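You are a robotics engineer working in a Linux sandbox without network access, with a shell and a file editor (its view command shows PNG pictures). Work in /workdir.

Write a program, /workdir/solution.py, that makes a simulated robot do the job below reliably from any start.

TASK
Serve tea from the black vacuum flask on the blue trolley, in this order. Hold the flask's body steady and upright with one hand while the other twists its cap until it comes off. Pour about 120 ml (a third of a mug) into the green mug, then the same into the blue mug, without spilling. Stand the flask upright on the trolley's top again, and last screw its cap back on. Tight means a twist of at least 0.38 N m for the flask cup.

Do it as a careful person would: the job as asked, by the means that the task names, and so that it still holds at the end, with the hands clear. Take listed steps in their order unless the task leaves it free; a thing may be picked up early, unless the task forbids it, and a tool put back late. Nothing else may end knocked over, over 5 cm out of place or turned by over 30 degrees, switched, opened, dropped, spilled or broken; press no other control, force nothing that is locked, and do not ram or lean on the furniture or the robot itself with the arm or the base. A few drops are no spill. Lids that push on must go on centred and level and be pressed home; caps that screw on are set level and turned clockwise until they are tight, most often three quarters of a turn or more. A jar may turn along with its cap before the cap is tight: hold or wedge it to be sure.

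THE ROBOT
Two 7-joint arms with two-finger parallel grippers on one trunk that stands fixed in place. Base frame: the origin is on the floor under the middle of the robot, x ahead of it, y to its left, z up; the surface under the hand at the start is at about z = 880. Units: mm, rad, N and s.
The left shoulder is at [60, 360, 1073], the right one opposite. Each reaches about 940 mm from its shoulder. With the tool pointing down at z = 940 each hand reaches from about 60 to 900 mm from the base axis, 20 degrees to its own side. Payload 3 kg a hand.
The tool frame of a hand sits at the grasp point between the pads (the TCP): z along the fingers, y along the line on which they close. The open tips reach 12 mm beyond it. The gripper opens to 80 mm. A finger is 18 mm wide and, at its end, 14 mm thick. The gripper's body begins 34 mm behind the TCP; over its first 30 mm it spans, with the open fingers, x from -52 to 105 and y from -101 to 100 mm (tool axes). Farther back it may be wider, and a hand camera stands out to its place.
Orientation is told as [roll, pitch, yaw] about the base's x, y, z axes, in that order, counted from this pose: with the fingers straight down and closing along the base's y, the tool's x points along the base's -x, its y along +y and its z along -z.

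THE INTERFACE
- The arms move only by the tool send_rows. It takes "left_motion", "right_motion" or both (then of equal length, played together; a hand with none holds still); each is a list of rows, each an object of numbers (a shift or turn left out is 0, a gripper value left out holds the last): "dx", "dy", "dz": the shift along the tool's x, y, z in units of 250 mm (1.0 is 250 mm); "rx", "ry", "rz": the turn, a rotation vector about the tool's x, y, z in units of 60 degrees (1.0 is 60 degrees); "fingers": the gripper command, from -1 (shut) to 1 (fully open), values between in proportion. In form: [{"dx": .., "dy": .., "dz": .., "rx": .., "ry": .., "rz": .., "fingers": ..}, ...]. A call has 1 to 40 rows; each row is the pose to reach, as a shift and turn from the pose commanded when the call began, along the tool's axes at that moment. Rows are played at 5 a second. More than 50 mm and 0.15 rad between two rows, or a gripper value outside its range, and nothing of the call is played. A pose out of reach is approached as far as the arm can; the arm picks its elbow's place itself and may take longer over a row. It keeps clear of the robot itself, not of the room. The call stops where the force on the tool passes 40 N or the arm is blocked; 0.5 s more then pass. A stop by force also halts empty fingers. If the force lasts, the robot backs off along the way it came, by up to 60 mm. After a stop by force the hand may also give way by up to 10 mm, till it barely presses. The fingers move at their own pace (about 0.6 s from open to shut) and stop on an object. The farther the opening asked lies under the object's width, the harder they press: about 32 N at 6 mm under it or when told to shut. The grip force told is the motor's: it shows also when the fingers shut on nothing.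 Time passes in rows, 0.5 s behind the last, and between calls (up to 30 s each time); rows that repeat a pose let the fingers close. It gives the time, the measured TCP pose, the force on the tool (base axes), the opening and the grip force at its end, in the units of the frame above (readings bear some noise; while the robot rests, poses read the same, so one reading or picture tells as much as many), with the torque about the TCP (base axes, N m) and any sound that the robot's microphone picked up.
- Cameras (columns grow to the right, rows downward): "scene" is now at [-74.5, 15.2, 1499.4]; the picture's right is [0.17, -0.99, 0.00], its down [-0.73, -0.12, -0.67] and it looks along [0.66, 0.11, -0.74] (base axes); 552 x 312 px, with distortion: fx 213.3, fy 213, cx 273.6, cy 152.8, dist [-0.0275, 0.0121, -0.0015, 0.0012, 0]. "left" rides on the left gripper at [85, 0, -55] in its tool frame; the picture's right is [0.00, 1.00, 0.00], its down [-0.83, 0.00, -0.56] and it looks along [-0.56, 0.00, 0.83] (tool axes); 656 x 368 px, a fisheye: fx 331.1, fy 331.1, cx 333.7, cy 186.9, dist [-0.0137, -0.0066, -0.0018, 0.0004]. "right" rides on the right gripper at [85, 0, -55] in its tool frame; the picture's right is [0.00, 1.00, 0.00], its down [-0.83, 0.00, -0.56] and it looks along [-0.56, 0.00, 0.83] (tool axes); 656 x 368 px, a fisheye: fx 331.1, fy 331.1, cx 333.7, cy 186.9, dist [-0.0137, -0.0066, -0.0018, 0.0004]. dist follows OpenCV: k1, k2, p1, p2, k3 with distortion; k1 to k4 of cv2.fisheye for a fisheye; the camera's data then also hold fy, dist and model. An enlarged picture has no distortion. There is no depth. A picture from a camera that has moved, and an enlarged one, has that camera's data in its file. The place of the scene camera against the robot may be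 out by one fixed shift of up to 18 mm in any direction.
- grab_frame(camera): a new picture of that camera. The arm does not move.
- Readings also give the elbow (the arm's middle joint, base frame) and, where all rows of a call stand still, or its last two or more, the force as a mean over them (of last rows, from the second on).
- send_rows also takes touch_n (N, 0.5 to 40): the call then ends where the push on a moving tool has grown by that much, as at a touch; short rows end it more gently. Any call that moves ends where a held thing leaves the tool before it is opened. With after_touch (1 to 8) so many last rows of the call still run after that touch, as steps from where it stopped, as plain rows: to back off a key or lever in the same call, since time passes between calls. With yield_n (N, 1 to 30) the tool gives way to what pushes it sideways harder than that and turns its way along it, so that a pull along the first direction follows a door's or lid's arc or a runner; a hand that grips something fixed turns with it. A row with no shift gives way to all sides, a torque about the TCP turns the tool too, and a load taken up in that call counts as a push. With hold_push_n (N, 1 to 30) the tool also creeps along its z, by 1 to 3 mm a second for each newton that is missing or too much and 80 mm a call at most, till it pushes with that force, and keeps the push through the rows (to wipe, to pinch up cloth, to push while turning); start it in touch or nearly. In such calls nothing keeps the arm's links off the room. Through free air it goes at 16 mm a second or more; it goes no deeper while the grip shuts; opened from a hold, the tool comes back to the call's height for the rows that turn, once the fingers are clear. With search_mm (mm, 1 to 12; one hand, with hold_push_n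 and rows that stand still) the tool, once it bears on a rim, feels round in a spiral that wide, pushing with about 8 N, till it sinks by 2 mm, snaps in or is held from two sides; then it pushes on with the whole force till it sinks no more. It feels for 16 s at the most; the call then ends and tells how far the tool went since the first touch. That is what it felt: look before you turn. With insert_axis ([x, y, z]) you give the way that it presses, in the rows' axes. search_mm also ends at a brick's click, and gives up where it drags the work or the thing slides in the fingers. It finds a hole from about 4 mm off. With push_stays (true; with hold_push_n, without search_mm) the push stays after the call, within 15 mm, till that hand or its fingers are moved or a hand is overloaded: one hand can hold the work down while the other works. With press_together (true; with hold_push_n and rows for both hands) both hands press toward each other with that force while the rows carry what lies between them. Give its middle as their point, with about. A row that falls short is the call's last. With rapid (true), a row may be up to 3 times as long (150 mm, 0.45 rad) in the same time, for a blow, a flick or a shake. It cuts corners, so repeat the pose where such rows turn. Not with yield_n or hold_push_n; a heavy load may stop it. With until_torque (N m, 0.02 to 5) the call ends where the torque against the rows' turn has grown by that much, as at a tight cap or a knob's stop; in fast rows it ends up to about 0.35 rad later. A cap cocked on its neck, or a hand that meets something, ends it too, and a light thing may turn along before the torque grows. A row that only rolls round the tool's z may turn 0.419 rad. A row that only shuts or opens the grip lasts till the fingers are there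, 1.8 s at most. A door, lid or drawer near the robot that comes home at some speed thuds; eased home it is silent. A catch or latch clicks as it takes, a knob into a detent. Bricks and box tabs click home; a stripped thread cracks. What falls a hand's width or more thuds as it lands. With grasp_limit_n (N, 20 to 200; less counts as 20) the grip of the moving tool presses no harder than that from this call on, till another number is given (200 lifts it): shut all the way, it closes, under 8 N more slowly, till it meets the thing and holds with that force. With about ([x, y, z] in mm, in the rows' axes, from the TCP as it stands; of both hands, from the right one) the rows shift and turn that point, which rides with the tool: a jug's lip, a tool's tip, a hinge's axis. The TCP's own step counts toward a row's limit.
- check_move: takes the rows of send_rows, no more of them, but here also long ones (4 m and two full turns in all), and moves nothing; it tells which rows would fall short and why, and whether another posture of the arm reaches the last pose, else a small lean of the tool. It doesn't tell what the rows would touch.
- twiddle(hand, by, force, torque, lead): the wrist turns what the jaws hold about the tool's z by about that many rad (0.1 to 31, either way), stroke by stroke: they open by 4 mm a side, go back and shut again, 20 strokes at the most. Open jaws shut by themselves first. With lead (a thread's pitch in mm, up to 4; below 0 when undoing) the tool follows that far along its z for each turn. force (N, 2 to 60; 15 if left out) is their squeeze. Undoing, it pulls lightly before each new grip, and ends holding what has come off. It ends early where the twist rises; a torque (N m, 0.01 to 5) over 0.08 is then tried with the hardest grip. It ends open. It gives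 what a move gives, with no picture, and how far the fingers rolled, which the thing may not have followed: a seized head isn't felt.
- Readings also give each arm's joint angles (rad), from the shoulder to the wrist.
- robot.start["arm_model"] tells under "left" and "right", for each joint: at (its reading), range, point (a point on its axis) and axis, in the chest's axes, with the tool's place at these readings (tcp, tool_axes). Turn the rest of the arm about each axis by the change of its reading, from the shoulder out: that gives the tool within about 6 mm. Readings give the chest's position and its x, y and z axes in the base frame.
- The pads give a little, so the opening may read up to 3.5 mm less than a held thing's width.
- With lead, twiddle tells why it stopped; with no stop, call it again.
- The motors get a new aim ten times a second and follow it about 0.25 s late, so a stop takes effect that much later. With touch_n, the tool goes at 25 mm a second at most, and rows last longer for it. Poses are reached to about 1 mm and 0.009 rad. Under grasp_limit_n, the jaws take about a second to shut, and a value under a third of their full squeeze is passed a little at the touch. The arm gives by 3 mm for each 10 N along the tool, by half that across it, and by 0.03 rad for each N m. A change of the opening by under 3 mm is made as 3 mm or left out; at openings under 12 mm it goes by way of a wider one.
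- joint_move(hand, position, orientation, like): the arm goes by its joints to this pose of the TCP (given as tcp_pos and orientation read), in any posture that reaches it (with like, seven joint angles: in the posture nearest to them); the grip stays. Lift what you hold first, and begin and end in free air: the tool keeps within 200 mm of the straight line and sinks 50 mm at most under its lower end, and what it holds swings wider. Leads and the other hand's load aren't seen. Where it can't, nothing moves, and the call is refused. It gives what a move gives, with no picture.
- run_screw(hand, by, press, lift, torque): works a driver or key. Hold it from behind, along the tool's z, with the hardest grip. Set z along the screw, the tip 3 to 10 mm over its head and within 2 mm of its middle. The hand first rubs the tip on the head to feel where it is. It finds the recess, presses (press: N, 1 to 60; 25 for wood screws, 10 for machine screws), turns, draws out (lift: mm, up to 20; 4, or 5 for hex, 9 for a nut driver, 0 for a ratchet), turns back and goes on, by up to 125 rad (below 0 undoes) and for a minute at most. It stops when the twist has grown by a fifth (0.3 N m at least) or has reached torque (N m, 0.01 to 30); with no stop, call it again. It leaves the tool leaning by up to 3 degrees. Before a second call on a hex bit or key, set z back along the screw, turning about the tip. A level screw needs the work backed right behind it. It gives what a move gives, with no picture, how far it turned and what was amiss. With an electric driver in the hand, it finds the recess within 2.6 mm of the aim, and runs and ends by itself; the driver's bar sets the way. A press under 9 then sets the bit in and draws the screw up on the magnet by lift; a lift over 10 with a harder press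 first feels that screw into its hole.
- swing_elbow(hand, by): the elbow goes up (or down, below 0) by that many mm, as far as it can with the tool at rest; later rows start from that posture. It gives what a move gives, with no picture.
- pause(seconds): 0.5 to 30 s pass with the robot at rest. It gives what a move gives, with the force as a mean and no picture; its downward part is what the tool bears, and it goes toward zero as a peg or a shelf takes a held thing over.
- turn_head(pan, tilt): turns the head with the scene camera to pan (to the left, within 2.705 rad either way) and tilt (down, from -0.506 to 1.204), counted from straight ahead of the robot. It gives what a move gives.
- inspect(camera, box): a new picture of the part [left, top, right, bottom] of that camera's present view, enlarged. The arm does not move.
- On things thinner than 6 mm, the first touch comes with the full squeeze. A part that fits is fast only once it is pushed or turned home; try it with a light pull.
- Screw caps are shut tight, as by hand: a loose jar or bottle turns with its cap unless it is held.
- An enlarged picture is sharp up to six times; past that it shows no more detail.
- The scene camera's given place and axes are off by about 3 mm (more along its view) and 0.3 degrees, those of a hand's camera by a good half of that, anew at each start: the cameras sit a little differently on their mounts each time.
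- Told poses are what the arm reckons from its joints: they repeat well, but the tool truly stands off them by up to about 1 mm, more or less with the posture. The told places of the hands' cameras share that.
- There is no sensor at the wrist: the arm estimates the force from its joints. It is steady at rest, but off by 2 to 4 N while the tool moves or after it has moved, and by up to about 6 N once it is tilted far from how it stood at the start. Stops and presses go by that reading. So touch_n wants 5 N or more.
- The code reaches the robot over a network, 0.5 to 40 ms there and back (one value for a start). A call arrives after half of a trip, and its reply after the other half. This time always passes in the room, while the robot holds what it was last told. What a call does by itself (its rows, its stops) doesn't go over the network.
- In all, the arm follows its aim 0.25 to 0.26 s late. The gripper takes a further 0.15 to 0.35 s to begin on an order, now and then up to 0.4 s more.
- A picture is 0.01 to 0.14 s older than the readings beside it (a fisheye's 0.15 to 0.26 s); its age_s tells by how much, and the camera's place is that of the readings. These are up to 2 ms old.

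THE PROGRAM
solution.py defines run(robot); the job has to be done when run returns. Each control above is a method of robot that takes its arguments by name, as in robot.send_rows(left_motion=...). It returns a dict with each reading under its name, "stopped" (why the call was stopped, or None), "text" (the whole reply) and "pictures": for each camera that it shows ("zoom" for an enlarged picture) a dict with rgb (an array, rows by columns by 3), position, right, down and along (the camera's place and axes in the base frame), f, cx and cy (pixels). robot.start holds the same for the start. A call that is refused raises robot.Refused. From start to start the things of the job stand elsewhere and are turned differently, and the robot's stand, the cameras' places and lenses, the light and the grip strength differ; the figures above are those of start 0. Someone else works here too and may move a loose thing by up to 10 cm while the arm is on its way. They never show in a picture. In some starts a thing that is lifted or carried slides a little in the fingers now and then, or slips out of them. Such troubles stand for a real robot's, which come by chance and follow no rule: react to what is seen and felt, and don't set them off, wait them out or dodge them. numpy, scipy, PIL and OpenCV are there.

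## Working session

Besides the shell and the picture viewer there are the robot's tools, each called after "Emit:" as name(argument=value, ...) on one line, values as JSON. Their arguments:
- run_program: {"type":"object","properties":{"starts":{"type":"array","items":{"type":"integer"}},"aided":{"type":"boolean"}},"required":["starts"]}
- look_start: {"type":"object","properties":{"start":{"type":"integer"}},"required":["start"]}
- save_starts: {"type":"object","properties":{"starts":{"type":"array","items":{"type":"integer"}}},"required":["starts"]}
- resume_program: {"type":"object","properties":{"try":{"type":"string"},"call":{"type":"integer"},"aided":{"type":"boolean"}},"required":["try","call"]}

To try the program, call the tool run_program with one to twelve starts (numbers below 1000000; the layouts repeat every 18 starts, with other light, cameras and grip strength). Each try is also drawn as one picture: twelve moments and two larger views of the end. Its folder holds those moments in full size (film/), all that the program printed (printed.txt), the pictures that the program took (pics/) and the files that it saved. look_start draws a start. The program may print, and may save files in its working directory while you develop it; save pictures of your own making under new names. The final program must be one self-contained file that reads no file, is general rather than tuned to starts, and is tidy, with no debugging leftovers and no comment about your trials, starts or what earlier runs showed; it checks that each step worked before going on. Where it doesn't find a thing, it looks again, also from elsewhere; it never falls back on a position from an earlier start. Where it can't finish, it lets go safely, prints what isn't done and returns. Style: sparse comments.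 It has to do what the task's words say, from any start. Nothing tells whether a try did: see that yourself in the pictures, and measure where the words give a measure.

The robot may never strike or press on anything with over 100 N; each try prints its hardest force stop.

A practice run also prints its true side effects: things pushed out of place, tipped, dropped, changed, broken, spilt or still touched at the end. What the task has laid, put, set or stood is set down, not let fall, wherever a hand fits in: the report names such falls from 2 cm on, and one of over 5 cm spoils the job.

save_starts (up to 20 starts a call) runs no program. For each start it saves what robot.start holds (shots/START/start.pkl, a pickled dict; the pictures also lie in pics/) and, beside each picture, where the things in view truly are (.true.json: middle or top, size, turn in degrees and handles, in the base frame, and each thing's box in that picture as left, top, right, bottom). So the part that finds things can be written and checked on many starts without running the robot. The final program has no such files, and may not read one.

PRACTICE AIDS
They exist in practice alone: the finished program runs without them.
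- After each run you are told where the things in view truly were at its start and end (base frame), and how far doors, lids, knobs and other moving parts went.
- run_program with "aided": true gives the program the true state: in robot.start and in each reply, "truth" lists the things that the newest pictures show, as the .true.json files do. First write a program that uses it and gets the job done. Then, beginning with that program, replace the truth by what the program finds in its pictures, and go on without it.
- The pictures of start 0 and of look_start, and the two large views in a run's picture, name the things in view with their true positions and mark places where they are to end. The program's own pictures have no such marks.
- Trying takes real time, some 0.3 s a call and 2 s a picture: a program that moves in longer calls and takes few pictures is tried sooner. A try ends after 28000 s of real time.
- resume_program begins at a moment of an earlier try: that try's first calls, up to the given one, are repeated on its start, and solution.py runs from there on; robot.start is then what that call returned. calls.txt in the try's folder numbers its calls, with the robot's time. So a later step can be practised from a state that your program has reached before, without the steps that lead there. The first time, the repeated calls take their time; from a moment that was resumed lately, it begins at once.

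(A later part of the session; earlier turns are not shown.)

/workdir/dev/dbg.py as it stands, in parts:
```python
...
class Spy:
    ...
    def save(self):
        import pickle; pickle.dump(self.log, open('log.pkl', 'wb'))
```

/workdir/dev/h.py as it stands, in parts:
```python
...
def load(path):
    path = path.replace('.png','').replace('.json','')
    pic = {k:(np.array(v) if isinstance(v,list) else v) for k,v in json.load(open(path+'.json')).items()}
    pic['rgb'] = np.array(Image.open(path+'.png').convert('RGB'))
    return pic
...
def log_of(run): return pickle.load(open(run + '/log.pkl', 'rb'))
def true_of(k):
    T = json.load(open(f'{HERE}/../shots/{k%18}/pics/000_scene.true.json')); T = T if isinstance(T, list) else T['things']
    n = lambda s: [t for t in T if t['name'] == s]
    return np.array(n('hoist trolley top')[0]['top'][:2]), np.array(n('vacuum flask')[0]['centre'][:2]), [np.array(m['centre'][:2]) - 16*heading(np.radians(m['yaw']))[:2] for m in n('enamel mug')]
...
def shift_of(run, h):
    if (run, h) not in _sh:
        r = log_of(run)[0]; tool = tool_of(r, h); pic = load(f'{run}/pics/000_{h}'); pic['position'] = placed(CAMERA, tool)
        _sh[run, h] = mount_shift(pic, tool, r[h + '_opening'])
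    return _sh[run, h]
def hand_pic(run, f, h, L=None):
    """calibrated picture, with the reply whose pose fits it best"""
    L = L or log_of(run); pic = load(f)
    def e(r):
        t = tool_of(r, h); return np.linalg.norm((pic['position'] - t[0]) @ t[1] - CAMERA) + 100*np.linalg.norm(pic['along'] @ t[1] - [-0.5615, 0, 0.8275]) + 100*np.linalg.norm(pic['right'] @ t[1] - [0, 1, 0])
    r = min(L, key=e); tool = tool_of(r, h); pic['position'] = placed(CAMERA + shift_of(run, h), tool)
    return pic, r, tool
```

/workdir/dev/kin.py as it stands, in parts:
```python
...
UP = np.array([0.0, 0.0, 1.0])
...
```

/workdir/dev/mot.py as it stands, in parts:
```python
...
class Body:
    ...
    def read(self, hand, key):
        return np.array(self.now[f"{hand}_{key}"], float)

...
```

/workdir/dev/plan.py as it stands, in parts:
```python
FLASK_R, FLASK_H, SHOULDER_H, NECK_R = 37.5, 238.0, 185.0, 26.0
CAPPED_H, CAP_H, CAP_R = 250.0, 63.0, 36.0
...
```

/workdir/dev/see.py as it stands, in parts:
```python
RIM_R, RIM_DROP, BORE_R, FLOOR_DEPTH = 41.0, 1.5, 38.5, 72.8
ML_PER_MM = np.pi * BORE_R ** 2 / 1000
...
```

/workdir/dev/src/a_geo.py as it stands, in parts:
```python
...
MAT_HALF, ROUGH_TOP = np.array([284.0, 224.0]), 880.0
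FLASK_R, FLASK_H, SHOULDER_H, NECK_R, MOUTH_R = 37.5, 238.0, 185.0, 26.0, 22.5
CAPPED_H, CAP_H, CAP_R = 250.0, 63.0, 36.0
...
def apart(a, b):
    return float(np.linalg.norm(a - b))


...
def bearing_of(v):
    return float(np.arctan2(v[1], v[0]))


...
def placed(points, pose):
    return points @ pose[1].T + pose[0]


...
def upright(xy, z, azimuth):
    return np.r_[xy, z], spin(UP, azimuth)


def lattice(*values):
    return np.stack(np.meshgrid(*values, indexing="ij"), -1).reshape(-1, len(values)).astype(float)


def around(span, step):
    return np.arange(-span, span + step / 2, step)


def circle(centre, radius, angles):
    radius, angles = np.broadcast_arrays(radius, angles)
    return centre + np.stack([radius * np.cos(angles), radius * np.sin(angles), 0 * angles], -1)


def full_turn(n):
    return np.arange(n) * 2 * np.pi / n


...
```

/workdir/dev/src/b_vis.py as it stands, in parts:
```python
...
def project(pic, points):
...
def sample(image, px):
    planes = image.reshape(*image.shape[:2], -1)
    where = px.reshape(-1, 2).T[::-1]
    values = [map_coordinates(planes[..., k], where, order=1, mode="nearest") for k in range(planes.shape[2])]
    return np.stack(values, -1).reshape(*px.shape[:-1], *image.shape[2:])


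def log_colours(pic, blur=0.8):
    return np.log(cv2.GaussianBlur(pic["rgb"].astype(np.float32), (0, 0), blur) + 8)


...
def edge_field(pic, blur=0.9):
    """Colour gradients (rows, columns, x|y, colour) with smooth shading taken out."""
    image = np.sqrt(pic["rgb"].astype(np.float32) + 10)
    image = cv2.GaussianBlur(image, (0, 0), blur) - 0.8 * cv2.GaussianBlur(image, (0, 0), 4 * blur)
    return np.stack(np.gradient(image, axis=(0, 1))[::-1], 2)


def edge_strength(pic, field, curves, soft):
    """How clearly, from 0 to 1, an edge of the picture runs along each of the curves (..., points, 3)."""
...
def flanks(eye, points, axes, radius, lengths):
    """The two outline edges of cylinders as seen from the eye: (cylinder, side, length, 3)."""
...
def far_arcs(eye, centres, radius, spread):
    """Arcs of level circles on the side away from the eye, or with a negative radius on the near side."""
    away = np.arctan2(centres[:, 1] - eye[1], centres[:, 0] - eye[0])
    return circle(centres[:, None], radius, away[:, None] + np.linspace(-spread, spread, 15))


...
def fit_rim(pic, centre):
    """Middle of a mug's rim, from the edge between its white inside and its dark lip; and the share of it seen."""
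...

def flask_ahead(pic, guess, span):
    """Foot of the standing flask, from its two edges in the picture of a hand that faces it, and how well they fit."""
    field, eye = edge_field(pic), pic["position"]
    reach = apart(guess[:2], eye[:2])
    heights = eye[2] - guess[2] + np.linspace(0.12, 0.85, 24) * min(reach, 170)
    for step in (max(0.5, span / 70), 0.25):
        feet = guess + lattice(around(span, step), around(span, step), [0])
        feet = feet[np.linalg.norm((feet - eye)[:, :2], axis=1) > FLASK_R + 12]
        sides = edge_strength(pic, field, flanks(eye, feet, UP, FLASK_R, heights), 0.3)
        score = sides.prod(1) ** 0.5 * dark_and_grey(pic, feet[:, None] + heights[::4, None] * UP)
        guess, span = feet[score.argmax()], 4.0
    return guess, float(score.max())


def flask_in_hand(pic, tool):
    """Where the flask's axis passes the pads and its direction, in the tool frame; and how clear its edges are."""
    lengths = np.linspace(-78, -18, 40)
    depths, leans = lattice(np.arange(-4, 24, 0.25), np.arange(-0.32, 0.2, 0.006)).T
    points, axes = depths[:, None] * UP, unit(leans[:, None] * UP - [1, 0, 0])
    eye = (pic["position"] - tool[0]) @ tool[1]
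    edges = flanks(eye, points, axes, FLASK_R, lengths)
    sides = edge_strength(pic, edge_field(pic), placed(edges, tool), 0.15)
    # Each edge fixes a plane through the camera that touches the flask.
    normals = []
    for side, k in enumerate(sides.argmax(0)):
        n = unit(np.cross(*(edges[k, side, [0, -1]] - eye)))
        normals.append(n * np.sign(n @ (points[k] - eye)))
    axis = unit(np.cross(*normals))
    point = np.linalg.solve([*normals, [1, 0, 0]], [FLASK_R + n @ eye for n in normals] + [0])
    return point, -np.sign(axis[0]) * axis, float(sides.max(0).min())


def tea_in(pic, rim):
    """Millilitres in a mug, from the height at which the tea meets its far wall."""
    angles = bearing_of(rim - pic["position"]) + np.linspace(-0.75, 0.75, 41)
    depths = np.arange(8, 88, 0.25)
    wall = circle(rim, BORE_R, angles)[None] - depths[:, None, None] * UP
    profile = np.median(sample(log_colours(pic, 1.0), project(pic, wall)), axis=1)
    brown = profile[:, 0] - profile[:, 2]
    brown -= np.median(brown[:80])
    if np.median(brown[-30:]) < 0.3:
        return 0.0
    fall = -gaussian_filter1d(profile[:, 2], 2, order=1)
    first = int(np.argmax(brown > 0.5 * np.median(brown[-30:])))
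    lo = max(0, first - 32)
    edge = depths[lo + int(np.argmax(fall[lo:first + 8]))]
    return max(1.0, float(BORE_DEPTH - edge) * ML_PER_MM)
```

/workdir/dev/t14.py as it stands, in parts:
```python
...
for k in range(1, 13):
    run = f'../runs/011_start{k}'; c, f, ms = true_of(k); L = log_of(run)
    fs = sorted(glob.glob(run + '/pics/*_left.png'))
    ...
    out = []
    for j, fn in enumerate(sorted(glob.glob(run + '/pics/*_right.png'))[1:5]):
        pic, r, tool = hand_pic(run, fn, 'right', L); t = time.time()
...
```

View /workdir/pics/s1.png

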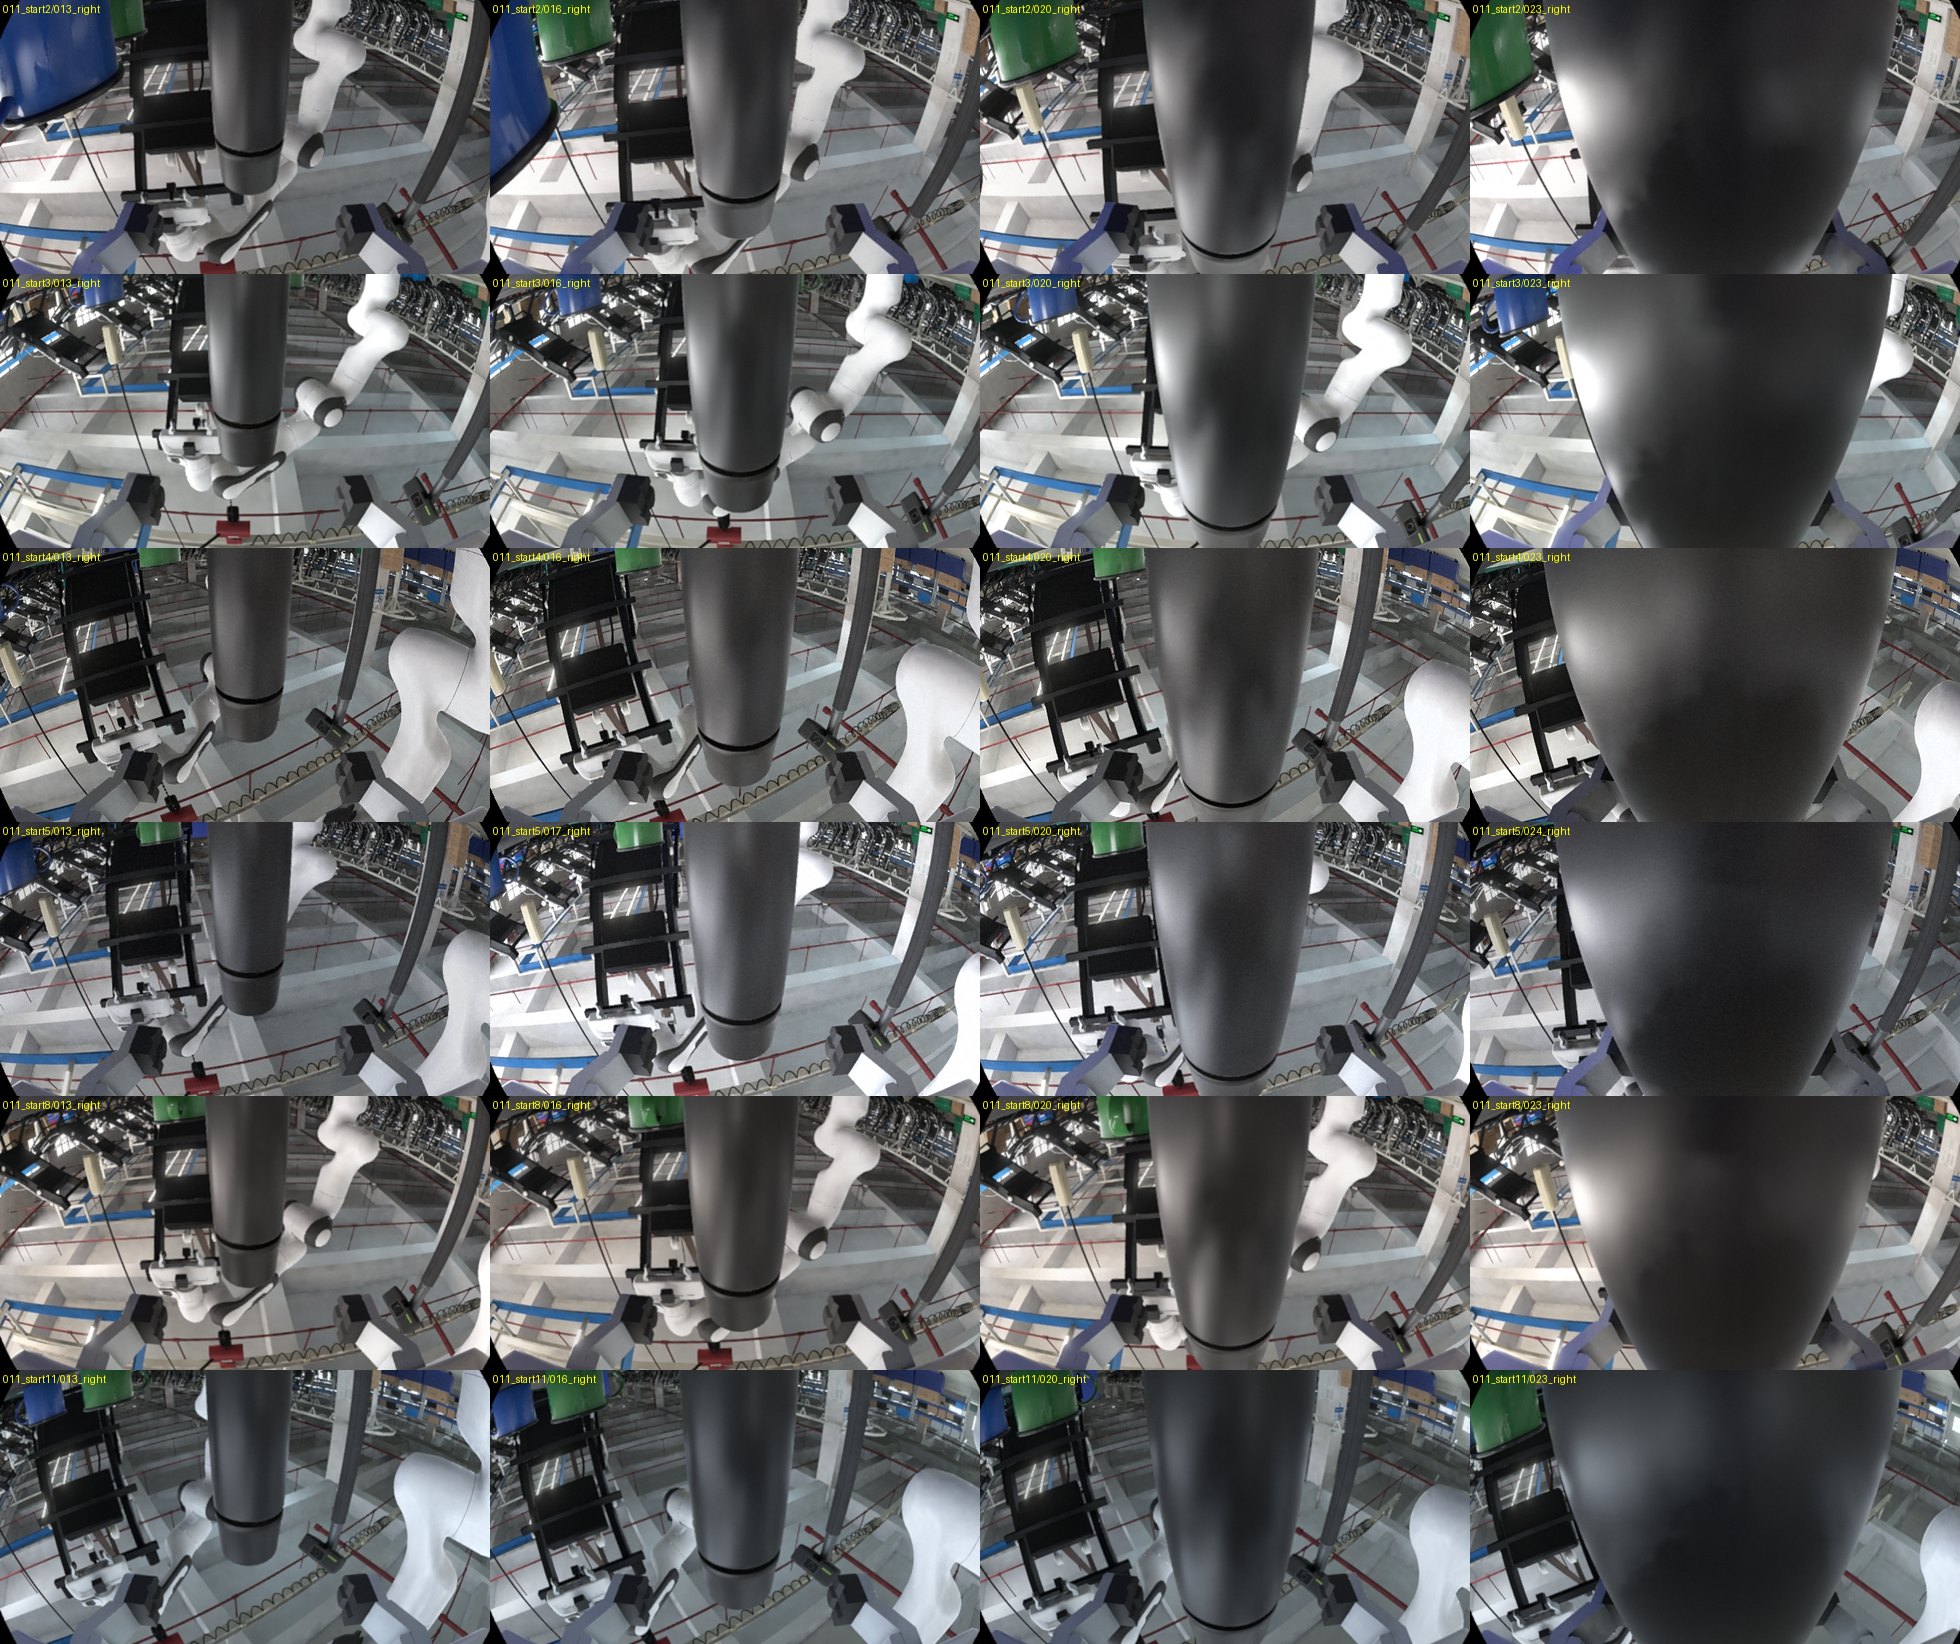

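```bash
cd /workdir/dev; cat > t15.py <<'E'
from h import *
for k in (1, 2, 4, 8, 11):
    run = f'../runs/011_start{k}'; c, f, ms = true_of(k); L = log_of(run)
    for j, fn in enumerate(sorted(glob.glob(run + '/pics/*_right.png'))[1:4]):
        pic, r, tool = hand_pic(run, fn, 'right', L)
        hs = np.arange(170, 265, 0.5)
        arcs = far_arcs(pic['position'], np.r_[f, 883] + hs[:, None]*UP, -FLASK_R, 0.9)
        v = sample(log_colours(pic).mean(-1), project(pic, arcs)).mean(1)
        m = v[:70].argmin(); dark = hs[:70][v[:70] < (v[m] + v[0])/2]
        e = edge_strength(pic, edge_field(pic), far_arcs(pic['position'], np.r_[f, 883] + hs[:, None]*UP, -CAP_R + 2, 0.9), 0.3)
        print(k, j, hs[m], dark[[0, -1]], (v[0] - v[m]).round(2), 'top', hs[100 + e[100:].argmax()], e[100:].max().round(2))
E
python3 t15.py
```

```text
1 0 184.0 [181.5 186.5] 1.21 top 244.0 0.63
1 1 183.0 [180.5 185.5] 1.35 top 243.5 0.67
1 2 182.5 [180. 185.] 1.29 top 235.5 0.1
2 0 183.0 [181.  185.5] 1.41 top 243.5 0.79
2 1 183.0 [181.  185.5] 1.46 top 243.0 0.68
2 2 183.5 [181.5 186. ] 1.39 top 234.5 0.06
4 0 183.5 [181. 186.] 1.64 top 244.5 0.66
4 1 182.0 [180. 185.] 1.69 top 243.0 0.73
4 2 182.5 [180.5 185.5] 1.57 top 241.5 0.07
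8 0 183.0 [180.5 185.5] 1.32 top 244.5 0.67
8 1 183.0 [180.5 185.5] 1.25 top 242.5 0.76
8 2 182.5 [180.5 185.5] 1.17 top 243.0 0.14
11 0 183.5 [181.5 186.5] 1.32 top 244.0 0.71
11 1 183.0 [180.5 186. ] 1.43 top 242.0 0.4
11 2 183.0 [180.5 185.5] 1.24 top 240.5 0.07
```

```bash
cd /workdir/dev; python3 - <<'E'
s = open('src/b_vis.py').read()
old = s[s.index('def flask_ahead'):s.index('def flask_in_hand')]
new = '''def flask_ahead(pic, guess, span):
    """Foot of the capped flask as a hand beside it sees it, from its edges and the black seam under the cap."""
    field, grey, eye = edge_field(pic), log_colours(pic).mean(-1), pic["position"]
    for step in (max(0.5, span / 70), 0.25):
        feet = guess + lattice(around(span, step), around(span, step), [0])
        feet = feet[np.linalg.norm((feet - eye)[:, :2], axis=1) > FLASK_R + 50]
        below, seam, above = (sample(grey, project(pic, far_arcs(eye, feet + h * UP, -FLASK_R, 0.9)))
                              for h in (SHOULDER_H - 8, SHOULDER_H - 2, SHOULDER_H + 4))
        dark = np.clip(np.minimum(below, above) - seam, 0, 0.6).mean(1) / 0.6
        feet, dark = feet[dark > 0.4], dark[dark > 0.4]
        if not len(feet):
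            return None
        sides = edge_strength(pic, field, flanks(eye, feet, UP, FLASK_R, np.linspace(55, 175, 30)), 0.3)
        score = dark * np.sqrt(sides.prod(1))
        guess, span = feet[score.argmax()], 4.0
    return guess if score.max() > 0.3 else None


'''
s = s.replace(old, new)
open('src/b_vis.py', 'w').write(s)
E
cat > t14.py <<'E'
from h import *
exec(open('src/b_vis.py').read().replace('return guess if score.max() > 0.3 else None', 'return guess, score.max()'))
for k in range(1, 13):
    run = f'../runs/011_start{k}'; c, f, ms = true_of(k); L = log_of(run)
    out = []
    for j, fn in enumerate(sorted(glob.glob(run + '/pics/*_right.png'))[1:4]):
        pic, r, tool = hand_pic(run, fn, 'right', L); t = time.time()
        foot, s = flask_ahead(pic, np.r_[f + 20, 883], 130)
        out.append(f'{(foot - np.r_[f, 883]) @ tool[1][:, 1:]} {s:.2f} {time.time() - t:.1f}s')
        o = flask_ahead(pic, np.r_[f, 883] + 180*tool[1][:, 1], 110); o2 = flask_ahead(pic, np.r_[f, 883] - 180*tool[1][:, 1], 110)
        out.append(f'({o[1] if o else 0:.2f} {o2[1] if o2 else 0:.2f})')
    print('     ', ' | '.join(out))
E
python3 t14.py
```

```text
      [-1.68  0.08] 0.63 0.1s | (0.00 0.00) | [-0.82  0.82] 0.60 0.1s | (0.03 0.00) | [-0.07  0.57] 0.70 0.1s | (0.00 0.05)
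      [-0.16  1.93] 0.59 0.1s | (0.05 0.10) | [-0.06 -0.08] 0.66 0.1s | (0.02 0.00) | [-0.04 -0.19] 0.70 0.1s | (0.12 0.00)
      [-1.43  0.06] 0.55 0.1s | (0.00 0.14) | [-0.93  0.82] 0.60 0.1s | (0.02 0.04) | [-0.68  0.32] 0.66 0.1s | (0.04 0.00)
      [0.57 1.86] 0.55 0.1s | (0.11 0.21) | [0.39 1.18] 0.50 0.1s | (0.11 0.18) | [0.12 0.15] 0.52 0.1s | (0.14 0.10)
      [-0.36  3.04] 0.57 0.1s | (0.07 0.14) | [-0.49  1.61] 0.62 0.1s | (0.12 0.16) | [-0.37  1.12] 0.66 0.1s | (0.12 0.16)
      [-0.18 -1.07] 0.57 0.1s | (0.00 0.10) | [-0.07  0.07] 0.58 0.1s | (0.07 0.00) | [-0.57  0.93] 0.52 0.1s | (0.00 0.00)
      [-0.32 -1.43] 0.70 0.1s | (0.00 0.00) | [-0.32  0.82] 0.53 0.1s | (0.00 0.00) | [-0.32  0.07] 0.55 0.1s | (0.00 0.00)
      [-1.8   1.27] 0.62 0.1s | (0.07 0.04) | [-1.02  0.99] 0.63 0.1s | (0.06 0.06) | [-0.62  0.52] 0.60 0.1s | (0.07 0.02)
      [-1.57  1.55] 0.66 0.1s | (0.00 0.00) | [-1.51  0.79] 0.63 0.1s | (0.09 0.09) | [-0.13  0.67] 0.56 0.1s | (0.11 0.00)
      [-1.43  1.43] 0.55 0.1s | (0.00 0.00) | [-1.19  0.92] 0.59 0.1s | (0.00 0.00) | [-0.32  0.68] 0.50 0.1s | (0.00 0.00)
      [-1.03  0.28] 0.56 0.1s | (0.10 0.07) | [-0.53  1.07] 0.52 0.1s | (0.12 0.09) | [-0.74  0.49] 0.57 0.1s | (0.11 0.15)
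      [-0.82  1.32] 0.59 0.1s | (0.00 0.00) | [0.18 0.68] 0.63 0.1s | (0.00 0.04) | [0.18 1.43] 0.63 0.1s | (0.00 0.00)
```

```bash
cd /workdir/dev; cat > t16.py <<'E'
from h import *
W = Image.new('RGB', (1500, 1000))
i = 0
for k in (1, 2, 3, 8, 11, 12):
    run = f'../runs/011_start{k}'; L = log_of(run)
    fn = sorted(glob.glob(run + '/pics/*_zoom.png'))[-1]
    pic, r, tool = hand_pic(run, fn, 'left', L)
    T = [t for t in r['truth'] if t['name'] == 'vacuum flask'][0]
    c = np.r_[T['centre'][:2], 1121.]
    side = around(40, 0.16)
    im = sample(pic['rgb'].astype(np.float32), project(pic, c + lattice(side, side, [0]))).reshape(len(side), len(side), 3)
    im = Image.fromarray((255*(im/255)**0.6).astype(np.uint8)); d = ImageDraw.Draw(im)
    for R in (22.5, 26): d.ellipse([250 - R/.16, 250 - R/.16, 250 + R/.16, 250 + R/.16], outline='yellow')
    W.paste(im, (500*(i % 3), 500*(i//3))); i += 1
    print(k, T['tilt'])
W.save('../pics/s1.png')
E
python3 t16.py
```

```text
1 1
2 0
3 1
8 0
11 0
12 1
```

View /workdir/pics/s1.png

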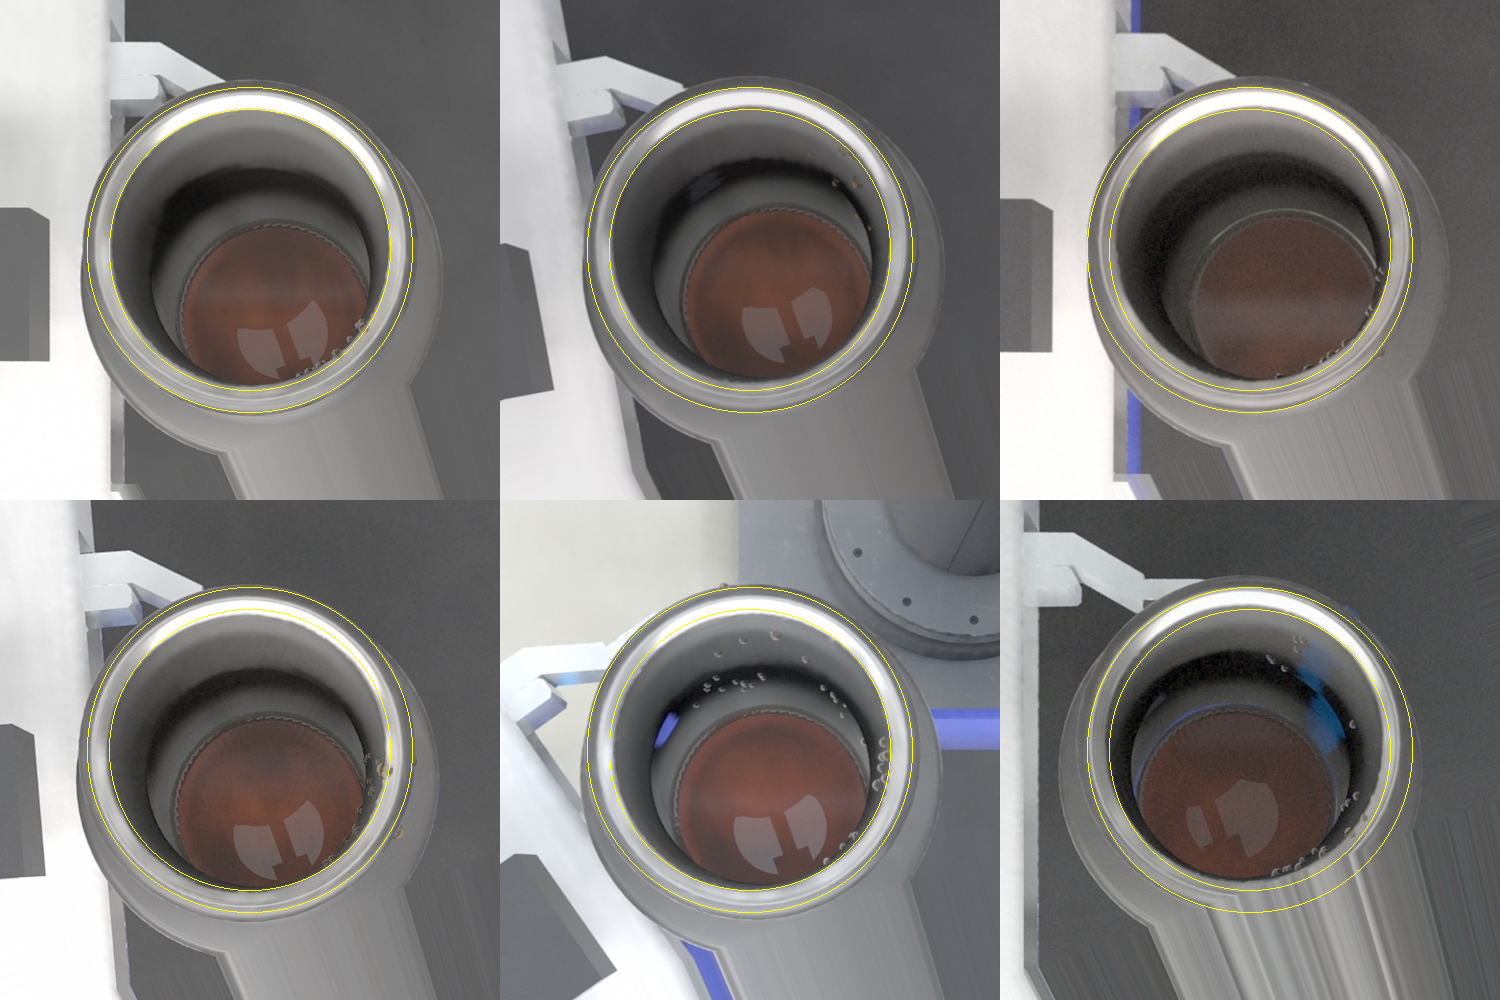

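```bash
cd /workdir/dev; python3 - <<'E'
s = open('src/b_vis.py').read()
new = '''def mouth_shift(pic, flask, shifts):
    """By which of the shifts, in the flask's own axes, its bright mouth ring lies off its expected place."""
    grey = log_colours(pic, 1.2).mean(-1)
    inner, ring, outer = (sample(grey, project(pic, placed(circle((shifts + FLASK_H * UP)[:, None], r, full_turn(40)),
                                                             flask))) for r in (MOUTH_R - 3.2, MOUTH_R, MOUTH_R + 3.2))
    score = np.clip(ring - np.maximum(inner, outer), -0.1, 0.7).mean(1)
    return shifts[score.argmax()], float(score.max())


def cap_hangs_low(pic, tool):
    """Whether the far edge of the cap's top shows between the fingers."""
    arcs = circle(np.arange(-4, 16, 0.5)[:, None, None] * UP, CAP_R - 3, np.pi + np.linspace(-0.8, 0.8, 30))
    return float(edge_strength(pic, edge_field(pic), placed(arcs, tool), 0.15).max())


'''
s = s.replace('def tea_in', new + 'def tea_in')
open('src/b_vis.py', 'w').write(s)
s = open('src/a_geo.py').read().replace('26.0, 22.5', '26.0, 23.7'); open('src/a_geo.py', 'w').write(s)
E
cat > t17.py <<'E'
from h import *
for k in range(1, 13):
    run = f'../runs/011_start{k}'; L = log_of(run)
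    out = []
    for fn in sorted(glob.glob(run + '/pics/*_left.png'))[3:]:
        pic, r, tool = hand_pic(run, fn, 'left', L); out.append(round(cap_hangs_low(pic, tool), 2))
    fn = sorted(glob.glob(run + '/pics/*_zoom.png'))[-1]
    pic, r, tool = hand_pic(run, fn, 'left', L)
    T = [t for t in r['truth'] if t['name'] == 'vacuum flask'][0]; t = time.time()
    print(k, out, mouth_shift(pic, upright(T['centre'][:2], 883, 0), lattice(around(14, 0.4), around(14, 0.4), [0])), round(time.time() - t, 1))
E
python3 t17.py; grep -H -E " v [23][0-9][0-9]|FINAL" ../runs/011_start*/printed.txt | cut -c1-110
```

```text
1 [0.14, 0.18, 0.2, 0.16, 0.13, 0.1] (array([0.4, 0.4, 0. ]), 0.5614691972732544) 0.0
2 [0.09, 0.11, 0.11, 0.11, 0.09, 0.12] (array([-1.2,  0. ,  0. ]), 0.5685676336288452) 0.0
3 [0.15, 0.14, 0.2, 0.15, 0.13, 0.16] (array([-0.4,  1.2,  0. ]), 0.49460887908935547) 0.0
4 [0.15, 0.14, 0.12, 0.13, 0.12] (array([-14., -14.,   0.]), 0.0) 0.0
5 [0.81, 0.76, 0.82] (array([-12. , -12.8,   0. ]), 0.02004030905663967) 0.0
6 [0.07, 0.21, 0.13, 0.19, 0.13] (array([-14., -14.,   0.]), 0.0) 0.1
7 [0.11, 0.17, 0.1, 0.21, 0.14] (array([ 4.8, 13.6,  0. ]), 0.006909199059009552) 0.0
8 [0.11, 0.15, 0.14, 0.14, 0.15, 0.15] (array([ 1.2, -0.4,  0. ]), 0.5756316781044006) 0.0
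9 [0.16, 0.14, 0.17] (array([-9.2, -5.6,  0. ]), 0.0014620877336710691) 0.0
10 [0.79, 0.14, 0.3, 0.15, 0.21, 0.2] (array([-6. , -5.6,  0. ]), -0.014107922092080116) 0.0
11 [0.09, 0.15, 0.12, 0.1, 0.08, 0.11] (array([0. , 1.2, 0. ]), 0.6166576147079468) 0.0
12 [0.15, 0.17, 0.13, 0.15, 0.27, 0.16] (array([-0.4, -1.6,  0. ]), 0.48585939407348633) 0.0
../runs/011_start1/printed.txt:FINAL green 123.63341262130115
../runs/011_start1/printed.txt:FINAL blue 128.2900383320846
../runs/011_start10/printed.txt:FINAL green 0.0
../runs/011_start10/printed.txt:FINAL blue 0.0
../runs/011_start11/printed.txt:   t 93.6 tilt 86.4 v 300.6 rate 254.8 true tilt [85] hand tilt 88.91 [1.6, -1
../runs/011_start11/printed.txt:FINAL green 101.51444049507965
../runs/011_start11/printed.txt:FINAL blue 125.96172547669288
../runs/011_start12/printed.txt:FINAL green 124.79756904899702
../runs/011_start12/printed.txt:FINAL blue 116.64847405512594
../runs/011_start2/printed.txt:FINAL green 122.46925619360528
../runs/011_start2/printed.txt:FINAL blue 128.2900383320846
../runs/011_start3/printed.txt:FINAL green 130.61835118747635
../runs/011_start3/printed.txt:FINAL blue 124.79756904899702
../runs/011_start4/printed.txt:FINAL green 125.96172547669288
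../runs/011_start6/printed.txt:FINAL green 125.96172547669288
../runs/011_start7/printed.txt:   t 94.8 tilt 86.5 v 298.3 rate 283.8 true tilt [86] hand tilt 85.99 [-1.9, 2.
../runs/011_start7/printed.txt:FINAL green 107.335222633559
../runs/011_start8/printed.txt:FINAL green 122.46925619360528
../runs/011_start8/printed.txt:FINAL blue 120.14094333821355
```

```bash
cd /workdir/dev; cat > t18.py <<'E'
from h import *
W = Image.new('RGB', (1800, 1100)); i = 0
for k, which in ((11, 0), (7, 0), (3, 1), (2, 0)):
    run = f'../runs/011_start{k}'; L = log_of(run); c, f, ms = true_of(k)
    fs = sorted(glob.glob(run + '/pics/*_zoom.png'))[1:]
    groups = []
    for fn in fs:
        p = load(fn)
        if not groups or apart(p['position'], groups[-1][0][1]['position']) > 20: groups.append([])
        groups[-1].append((fn, p))
    g = groups[which]
    rim, sh = fit_rim(g[0][1], np.r_[ms[which], 962.])
    for j, (fn, p) in enumerate([g[-9], g[-3], g[-2]]):
        angles = bearing_of(rim - p["position"]) + np.linspace(-1.2, 1.2, 240); depths = np.arange(0, 90, 0.33)
        wall = circle(rim, BORE_R, angles)[None] - depths[:, None, None] * UP
        W.paste(Image.fromarray(sample(p['rgb'].astype(np.float32), project(p, wall)).astype(np.uint8)), (600*j + 290, 275*i))
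        W.paste(Image.fromarray(p['rgb']).resize((275, 275)), (600*j, 275*i))
    i += 1
W.save('../pics/s1.png')
E
python3 t18.py
```

```text
(no output)
```

View /workdir/pics/s1.png

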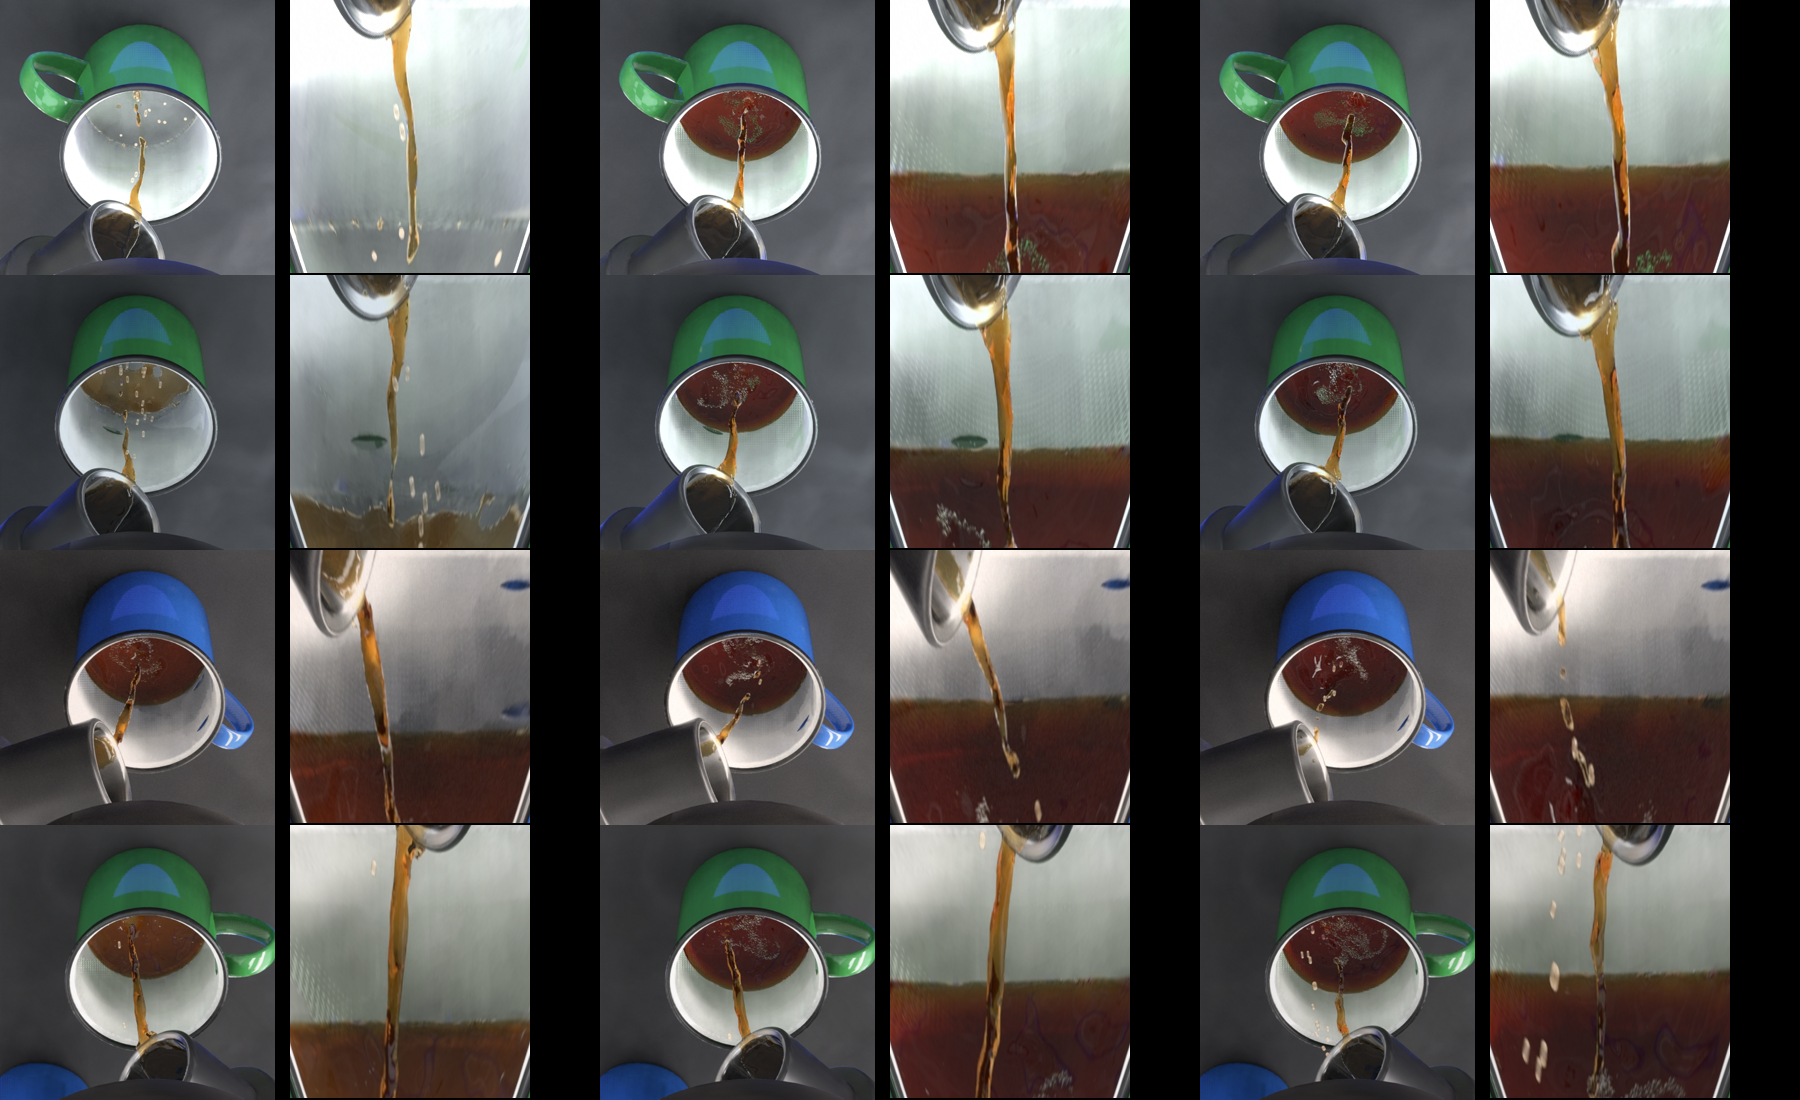

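```bash
cd /workdir/dev; python3 - <<'E'
s = open('src/b_vis.py').read()
old = s[s.index('def tea_in'):]
new = '''def tea_in(pic, rim):
    """Millilitres in a mug, from the height at which the tea meets its far wall."""
    angles = bearing_of(rim - pic["position"]) + np.linspace(-0.85, 0.85, 45)
    depths = np.arange(86, 8, -0.25)
    wall = circle(rim, BORE_R, angles) - depths[:, None, None] * UP
    red, _, blue = np.median(sample(log_colours(pic, 1.0), project(pic, wall)), axis=1).T
    brown = np.cumsum(np.clip(red - blue - 0.4, -0.1, 0.1))
    if brown.max() < 0.5:
        return 0.0
    first = max(0, int(brown.argmax()) - 8)
    line = depths[first + gaussian_filter1d(blue, 2, order=1)[first:first + 36].argmax()]
    return max(1.0, float(BORE_DEPTH - line) * ML_PER_MM)
'''
s = s.replace(old, new).replace('''    return float(edge_strength(pic, edge_field(pic), placed(arcs, tool), 0.15).max())''', '''    return edge_strength(pic, edge_field(pic), placed(arcs, tool), 0.15).max() > 0.5''')
s = s.replace('''    return shifts[score.argmax()], float(score.max())''', '''    return shifts[score.argmax()] if score.max() > 0.25 else None''')
open('src/b_vis.py', 'w').write(s)
E
cat > t19.py <<'E'
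from h import *
for k in (1, 2, 3, 4, 6, 7, 8, 9, 11, 12):
    run = f'../runs/011_start{k}'; L = log_of(run); c, f, ms = true_of(k)
    fs = sorted(glob.glob(run + '/pics/*_zoom.png'))[1:]
    groups = []
    for fn in fs:
        p = load(fn)
        if not groups or apart(p['position'], groups[-1][0][1]['position']) > 20: groups.append([])
        groups[-1].append((fn, p))
    for which, g in enumerate(groups[:2]):
        rim, sh = fit_rim(g[0][1], np.r_[ms[which], 962.])
        t = time.time()
        v = [round(tea_in(p, rim)) for fn, p in g]; t1 = (time.time() - t)/len(g); t = time.time()
        fits = [fit_rim(p, rim) for fn, p in g]; t2 = (time.time() - t)/len(g)
        pic, r, tool = hand_pic(run, g[0][0], 'left', L)
        print(k, fit_rim(pic, np.r_[ms[which], 962.])[0] - np.r_[ms[which], 961.5], round(sh, 2), v[max(0, np.argmax(np.array(v) > 0) - 1):], 'drift', round(max(apart(a, rim) for a, b in fits), 1), round(min(b for a, b in fits), 2), np.round([t1, t2], 2))
E
python3 t19.py
```

```text
1 [-0.79  0.96  3.47] 1.0 [0, 1, 14, 39, 54, 63, 72, 88, 91, 100, 111, 120] drift 0.5 0.83 [0.01 0.01]
1 [2.59 1.65 2.57] 0.97 [0, 12, 24, 31, 47, 60, 68, 76, 84, 97, 102, 108, 114, 125] drift 1.0 0.78 [0.   0.01]
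2 [1.44 2.44 1.7 ] 1.0 [0, 1, 12, 35, 47, 55, 67, 72, 83, 97, 110, 122] drift 0.5 0.82 [0.   0.01]
2 [0.49 0.8  2.4 ] 1.0 [0, 1, 10, 33, 47, 58, 61, 74, 83, 92, 102, 103, 108, 110, 114, 125] drift 0.7 0.79 [0.   0.01]
3 [-1.79  1.64  2.78] 1.0 [0, 1, 14, 24, 42, 51, 61, 71, 85, 98, 102, 106, 111, 118, 128] drift 0.5 0.86 [0.   0.01]
3 [2.12 2.01 2.95] 0.88 [0, 1, 22, 37, 46, 58, 67, 71, 85, 97, 102, 108, 113, 122] drift 0.4 0.77 [0.   0.01]
4 [2.32 1.88 3.24] 0.96 [0, 1, 25, 41, 54, 64, 77, 82, 91, 97, 105, 106, 112, 126] drift 0.4 0.74 [0.   0.01]
4 [0.15 2.09 2.67] 0.93 [0] drift 0.0 0.93 [0.   0.01]
6 [1.03 1.33 2.08] 1.0 [0, 1, 12, 35, 40, 54, 64, 78, 89, 96, 93, 104, 117, 126] drift 0.5 0.98 [0.   0.01]
6 [-0.32  0.63  1.95] 1.0 [0] drift 0.0 1.0 [0.   0.01]
7 [-1.    1.02  1.79] 1.0 [0, 1, 12, 27, 44, 60, 67, 71, 88, 1] drift 0.5 0.82 [0.   0.01]
7 [1.49 2.1  2.17] 0.96 [0] drift 0.1 0.97 [0.01 0.01]
8 [-0.42  0.18  2.35] 1.0 [0, 1, 14, 36, 47, 57, 69, 81, 89, 97, 105, 104, 108, 122] drift 0.6 0.84 [0.   0.01]
8 [-0.79  0.43  2.1 ] 0.98 [0, 1, 18, 26, 36, 49, 57, 70, 78, 88, 97, 104, 110, 119] drift 0.9 0.82 [0.   0.01]
9 [0.54 0.44 2.28] 0.94 [0, 0] drift 0.2 0.92 [0.   0.01]
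11 [-0.31  2.48  2.55] 1.0 [0, 1, 17, 40, 49, 60, 71, 83, 96] drift 0.6 0.8 [0.   0.01]
11 [1.61 1.69 2.6 ] 1.0 [0, 1, 15, 36, 44, 54, 69, 77, 84, 95, 104, 106, 112, 104] drift 0.6 0.74 [0.01 0.01]
12 [0.17 2.31 2.67] 1.0 [0, 4, 21, 50, 63, 64, 81, 92, 99, 105, 114, 124] drift 0.5 0.93 [0.   0.01]
12 [-2.32  0.88  3.49] 1.0 [0, 3, 26, 41, 57, 68, 76, 78, 83, 104, 90] drift 0.6 0.87 [0.01 0.01]
```

```bash
cd /workdir/dev; cat > t18.py <<'E'
from h import *
W = Image.new('RGB', (1800, 1100)); i = 0
for k, which in ((11, 1), (7, 0), (12, 1), (1, 1)):
    run = f'../runs/011_start{k}'; L = log_of(run); c, f, ms = true_of(k)
    fs = sorted(glob.glob(run + '/pics/*_zoom.png'))[1:]
    groups = []
    for fn in fs:
        p = load(fn)
        if not groups or apart(p['position'], groups[-1][0][1]['position']) > 20: groups.append([])
        groups[-1].append((fn, p))
    g = groups[which]
    rim, sh = fit_rim(g[0][1], np.r_[ms[which], 962.])
    for j, (fn, p) in enumerate([g[-3], g[-2], g[-1]]):
        angles = bearing_of(rim - p["position"]) + np.linspace(-1.2, 1.2, 240); depths = np.arange(0, 90, 0.33)
        wall = circle(rim, BORE_R, angles)[None] - depths[:, None, None] * UP
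        W.paste(Image.fromarray(sample(p['rgb'].astype(np.float32), project(p, wall)).astype(np.uint8)), (600*j + 290, 275*i))
        W.paste(Image.fromarray(p['rgb']).resize((275, 275)), (600*j, 275*i))
    prof = np.median(sample(log_colours(p, 1.0), project(p, wall[:, 35:-35])), axis=1)
    print(k, (prof[:, 0] - prof[:, 2])[90::6]); print('  ', prof[90::6, 2])
    i += 1
W.save('../pics/s1.png')
E
python3 t18.py
```

```text
11 [-0.11 -0.1  -0.11 -0.12 -0.12 -0.13 -0.13 -0.14 -0.11 -0.08  0.1   0.22  0.34  0.44  0.5   0.52  0.53  0.52  0.55  0.51  0.45  0.44  0.43  0.43  0.44  0.45  0.46  0.48  0.49  0.52  0.54]
   [5.36 5.32 5.29 5.27 5.23 5.2  5.16 5.13 4.89 4.53 4.43 4.3  4.18 4.09 4.   3.92 3.84 3.81 3.8  3.79 3.8  3.82 3.84 3.85 3.84 3.85 3.85 3.85 3.85 3.85 3.86]
7 [-0.05 -0.05 -0.05 -0.05 -0.05 -0.05 -0.05 -0.05 -0.06 -0.05 -0.05 -0.02  0.14  0.28  0.37  0.44  0.46  0.47  0.46  0.41  0.33  0.32  0.33  0.36  0.37  0.4   0.41  0.43  0.47  0.49  0.5 ]
   [5.15 5.13 5.1  5.07 5.06 5.04 5.02 5.01 4.99 4.97 4.79 4.39 4.33 4.19 4.04 3.94 3.86 3.79 3.76 3.74 3.73 3.73 3.73 3.73 3.73 3.73 3.73 3.73 3.73 3.74 3.74]
12 [-0.05 -0.05 -0.06 -0.06 -0.05 -0.06 -0.06 -0.06 -0.06 -0.04 -0.    0.13  0.25  0.36  0.43  0.47  0.49  0.49  0.54  0.55  0.54  0.54  0.55  0.56  0.57  0.58  0.58  0.58  0.58  0.59  0.59]
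   [5.16 5.13 5.11 5.06 5.   4.96 4.93 4.91 4.88 4.69 4.37 4.27 4.12 3.98 3.88 3.8  3.75 3.73 3.7  3.71 3.72 3.72 3.71 3.72 3.73 3.74 3.75 3.76 3.76 3.77 3.78]
1 [-0.02 -0.03 -0.03 -0.03 -0.04 -0.04 -0.05 -0.05 -0.04  0.03  0.21  0.35  0.44  0.51  0.56  0.58  0.57  0.57  0.57  0.48  0.49  0.51  0.53  0.58  0.54  0.55  0.5   0.54  0.62  0.66  0.63]
   [5.3  5.28 5.25 5.23 5.2  5.19 5.17 5.15 4.8  4.57 4.44 4.31 4.18 4.07 3.99 3.92 3.87 3.84 3.82 3.79 3.76 3.74 3.72 3.69 3.73 3.72 3.78 3.76 3.7  3.68 3.82]
```

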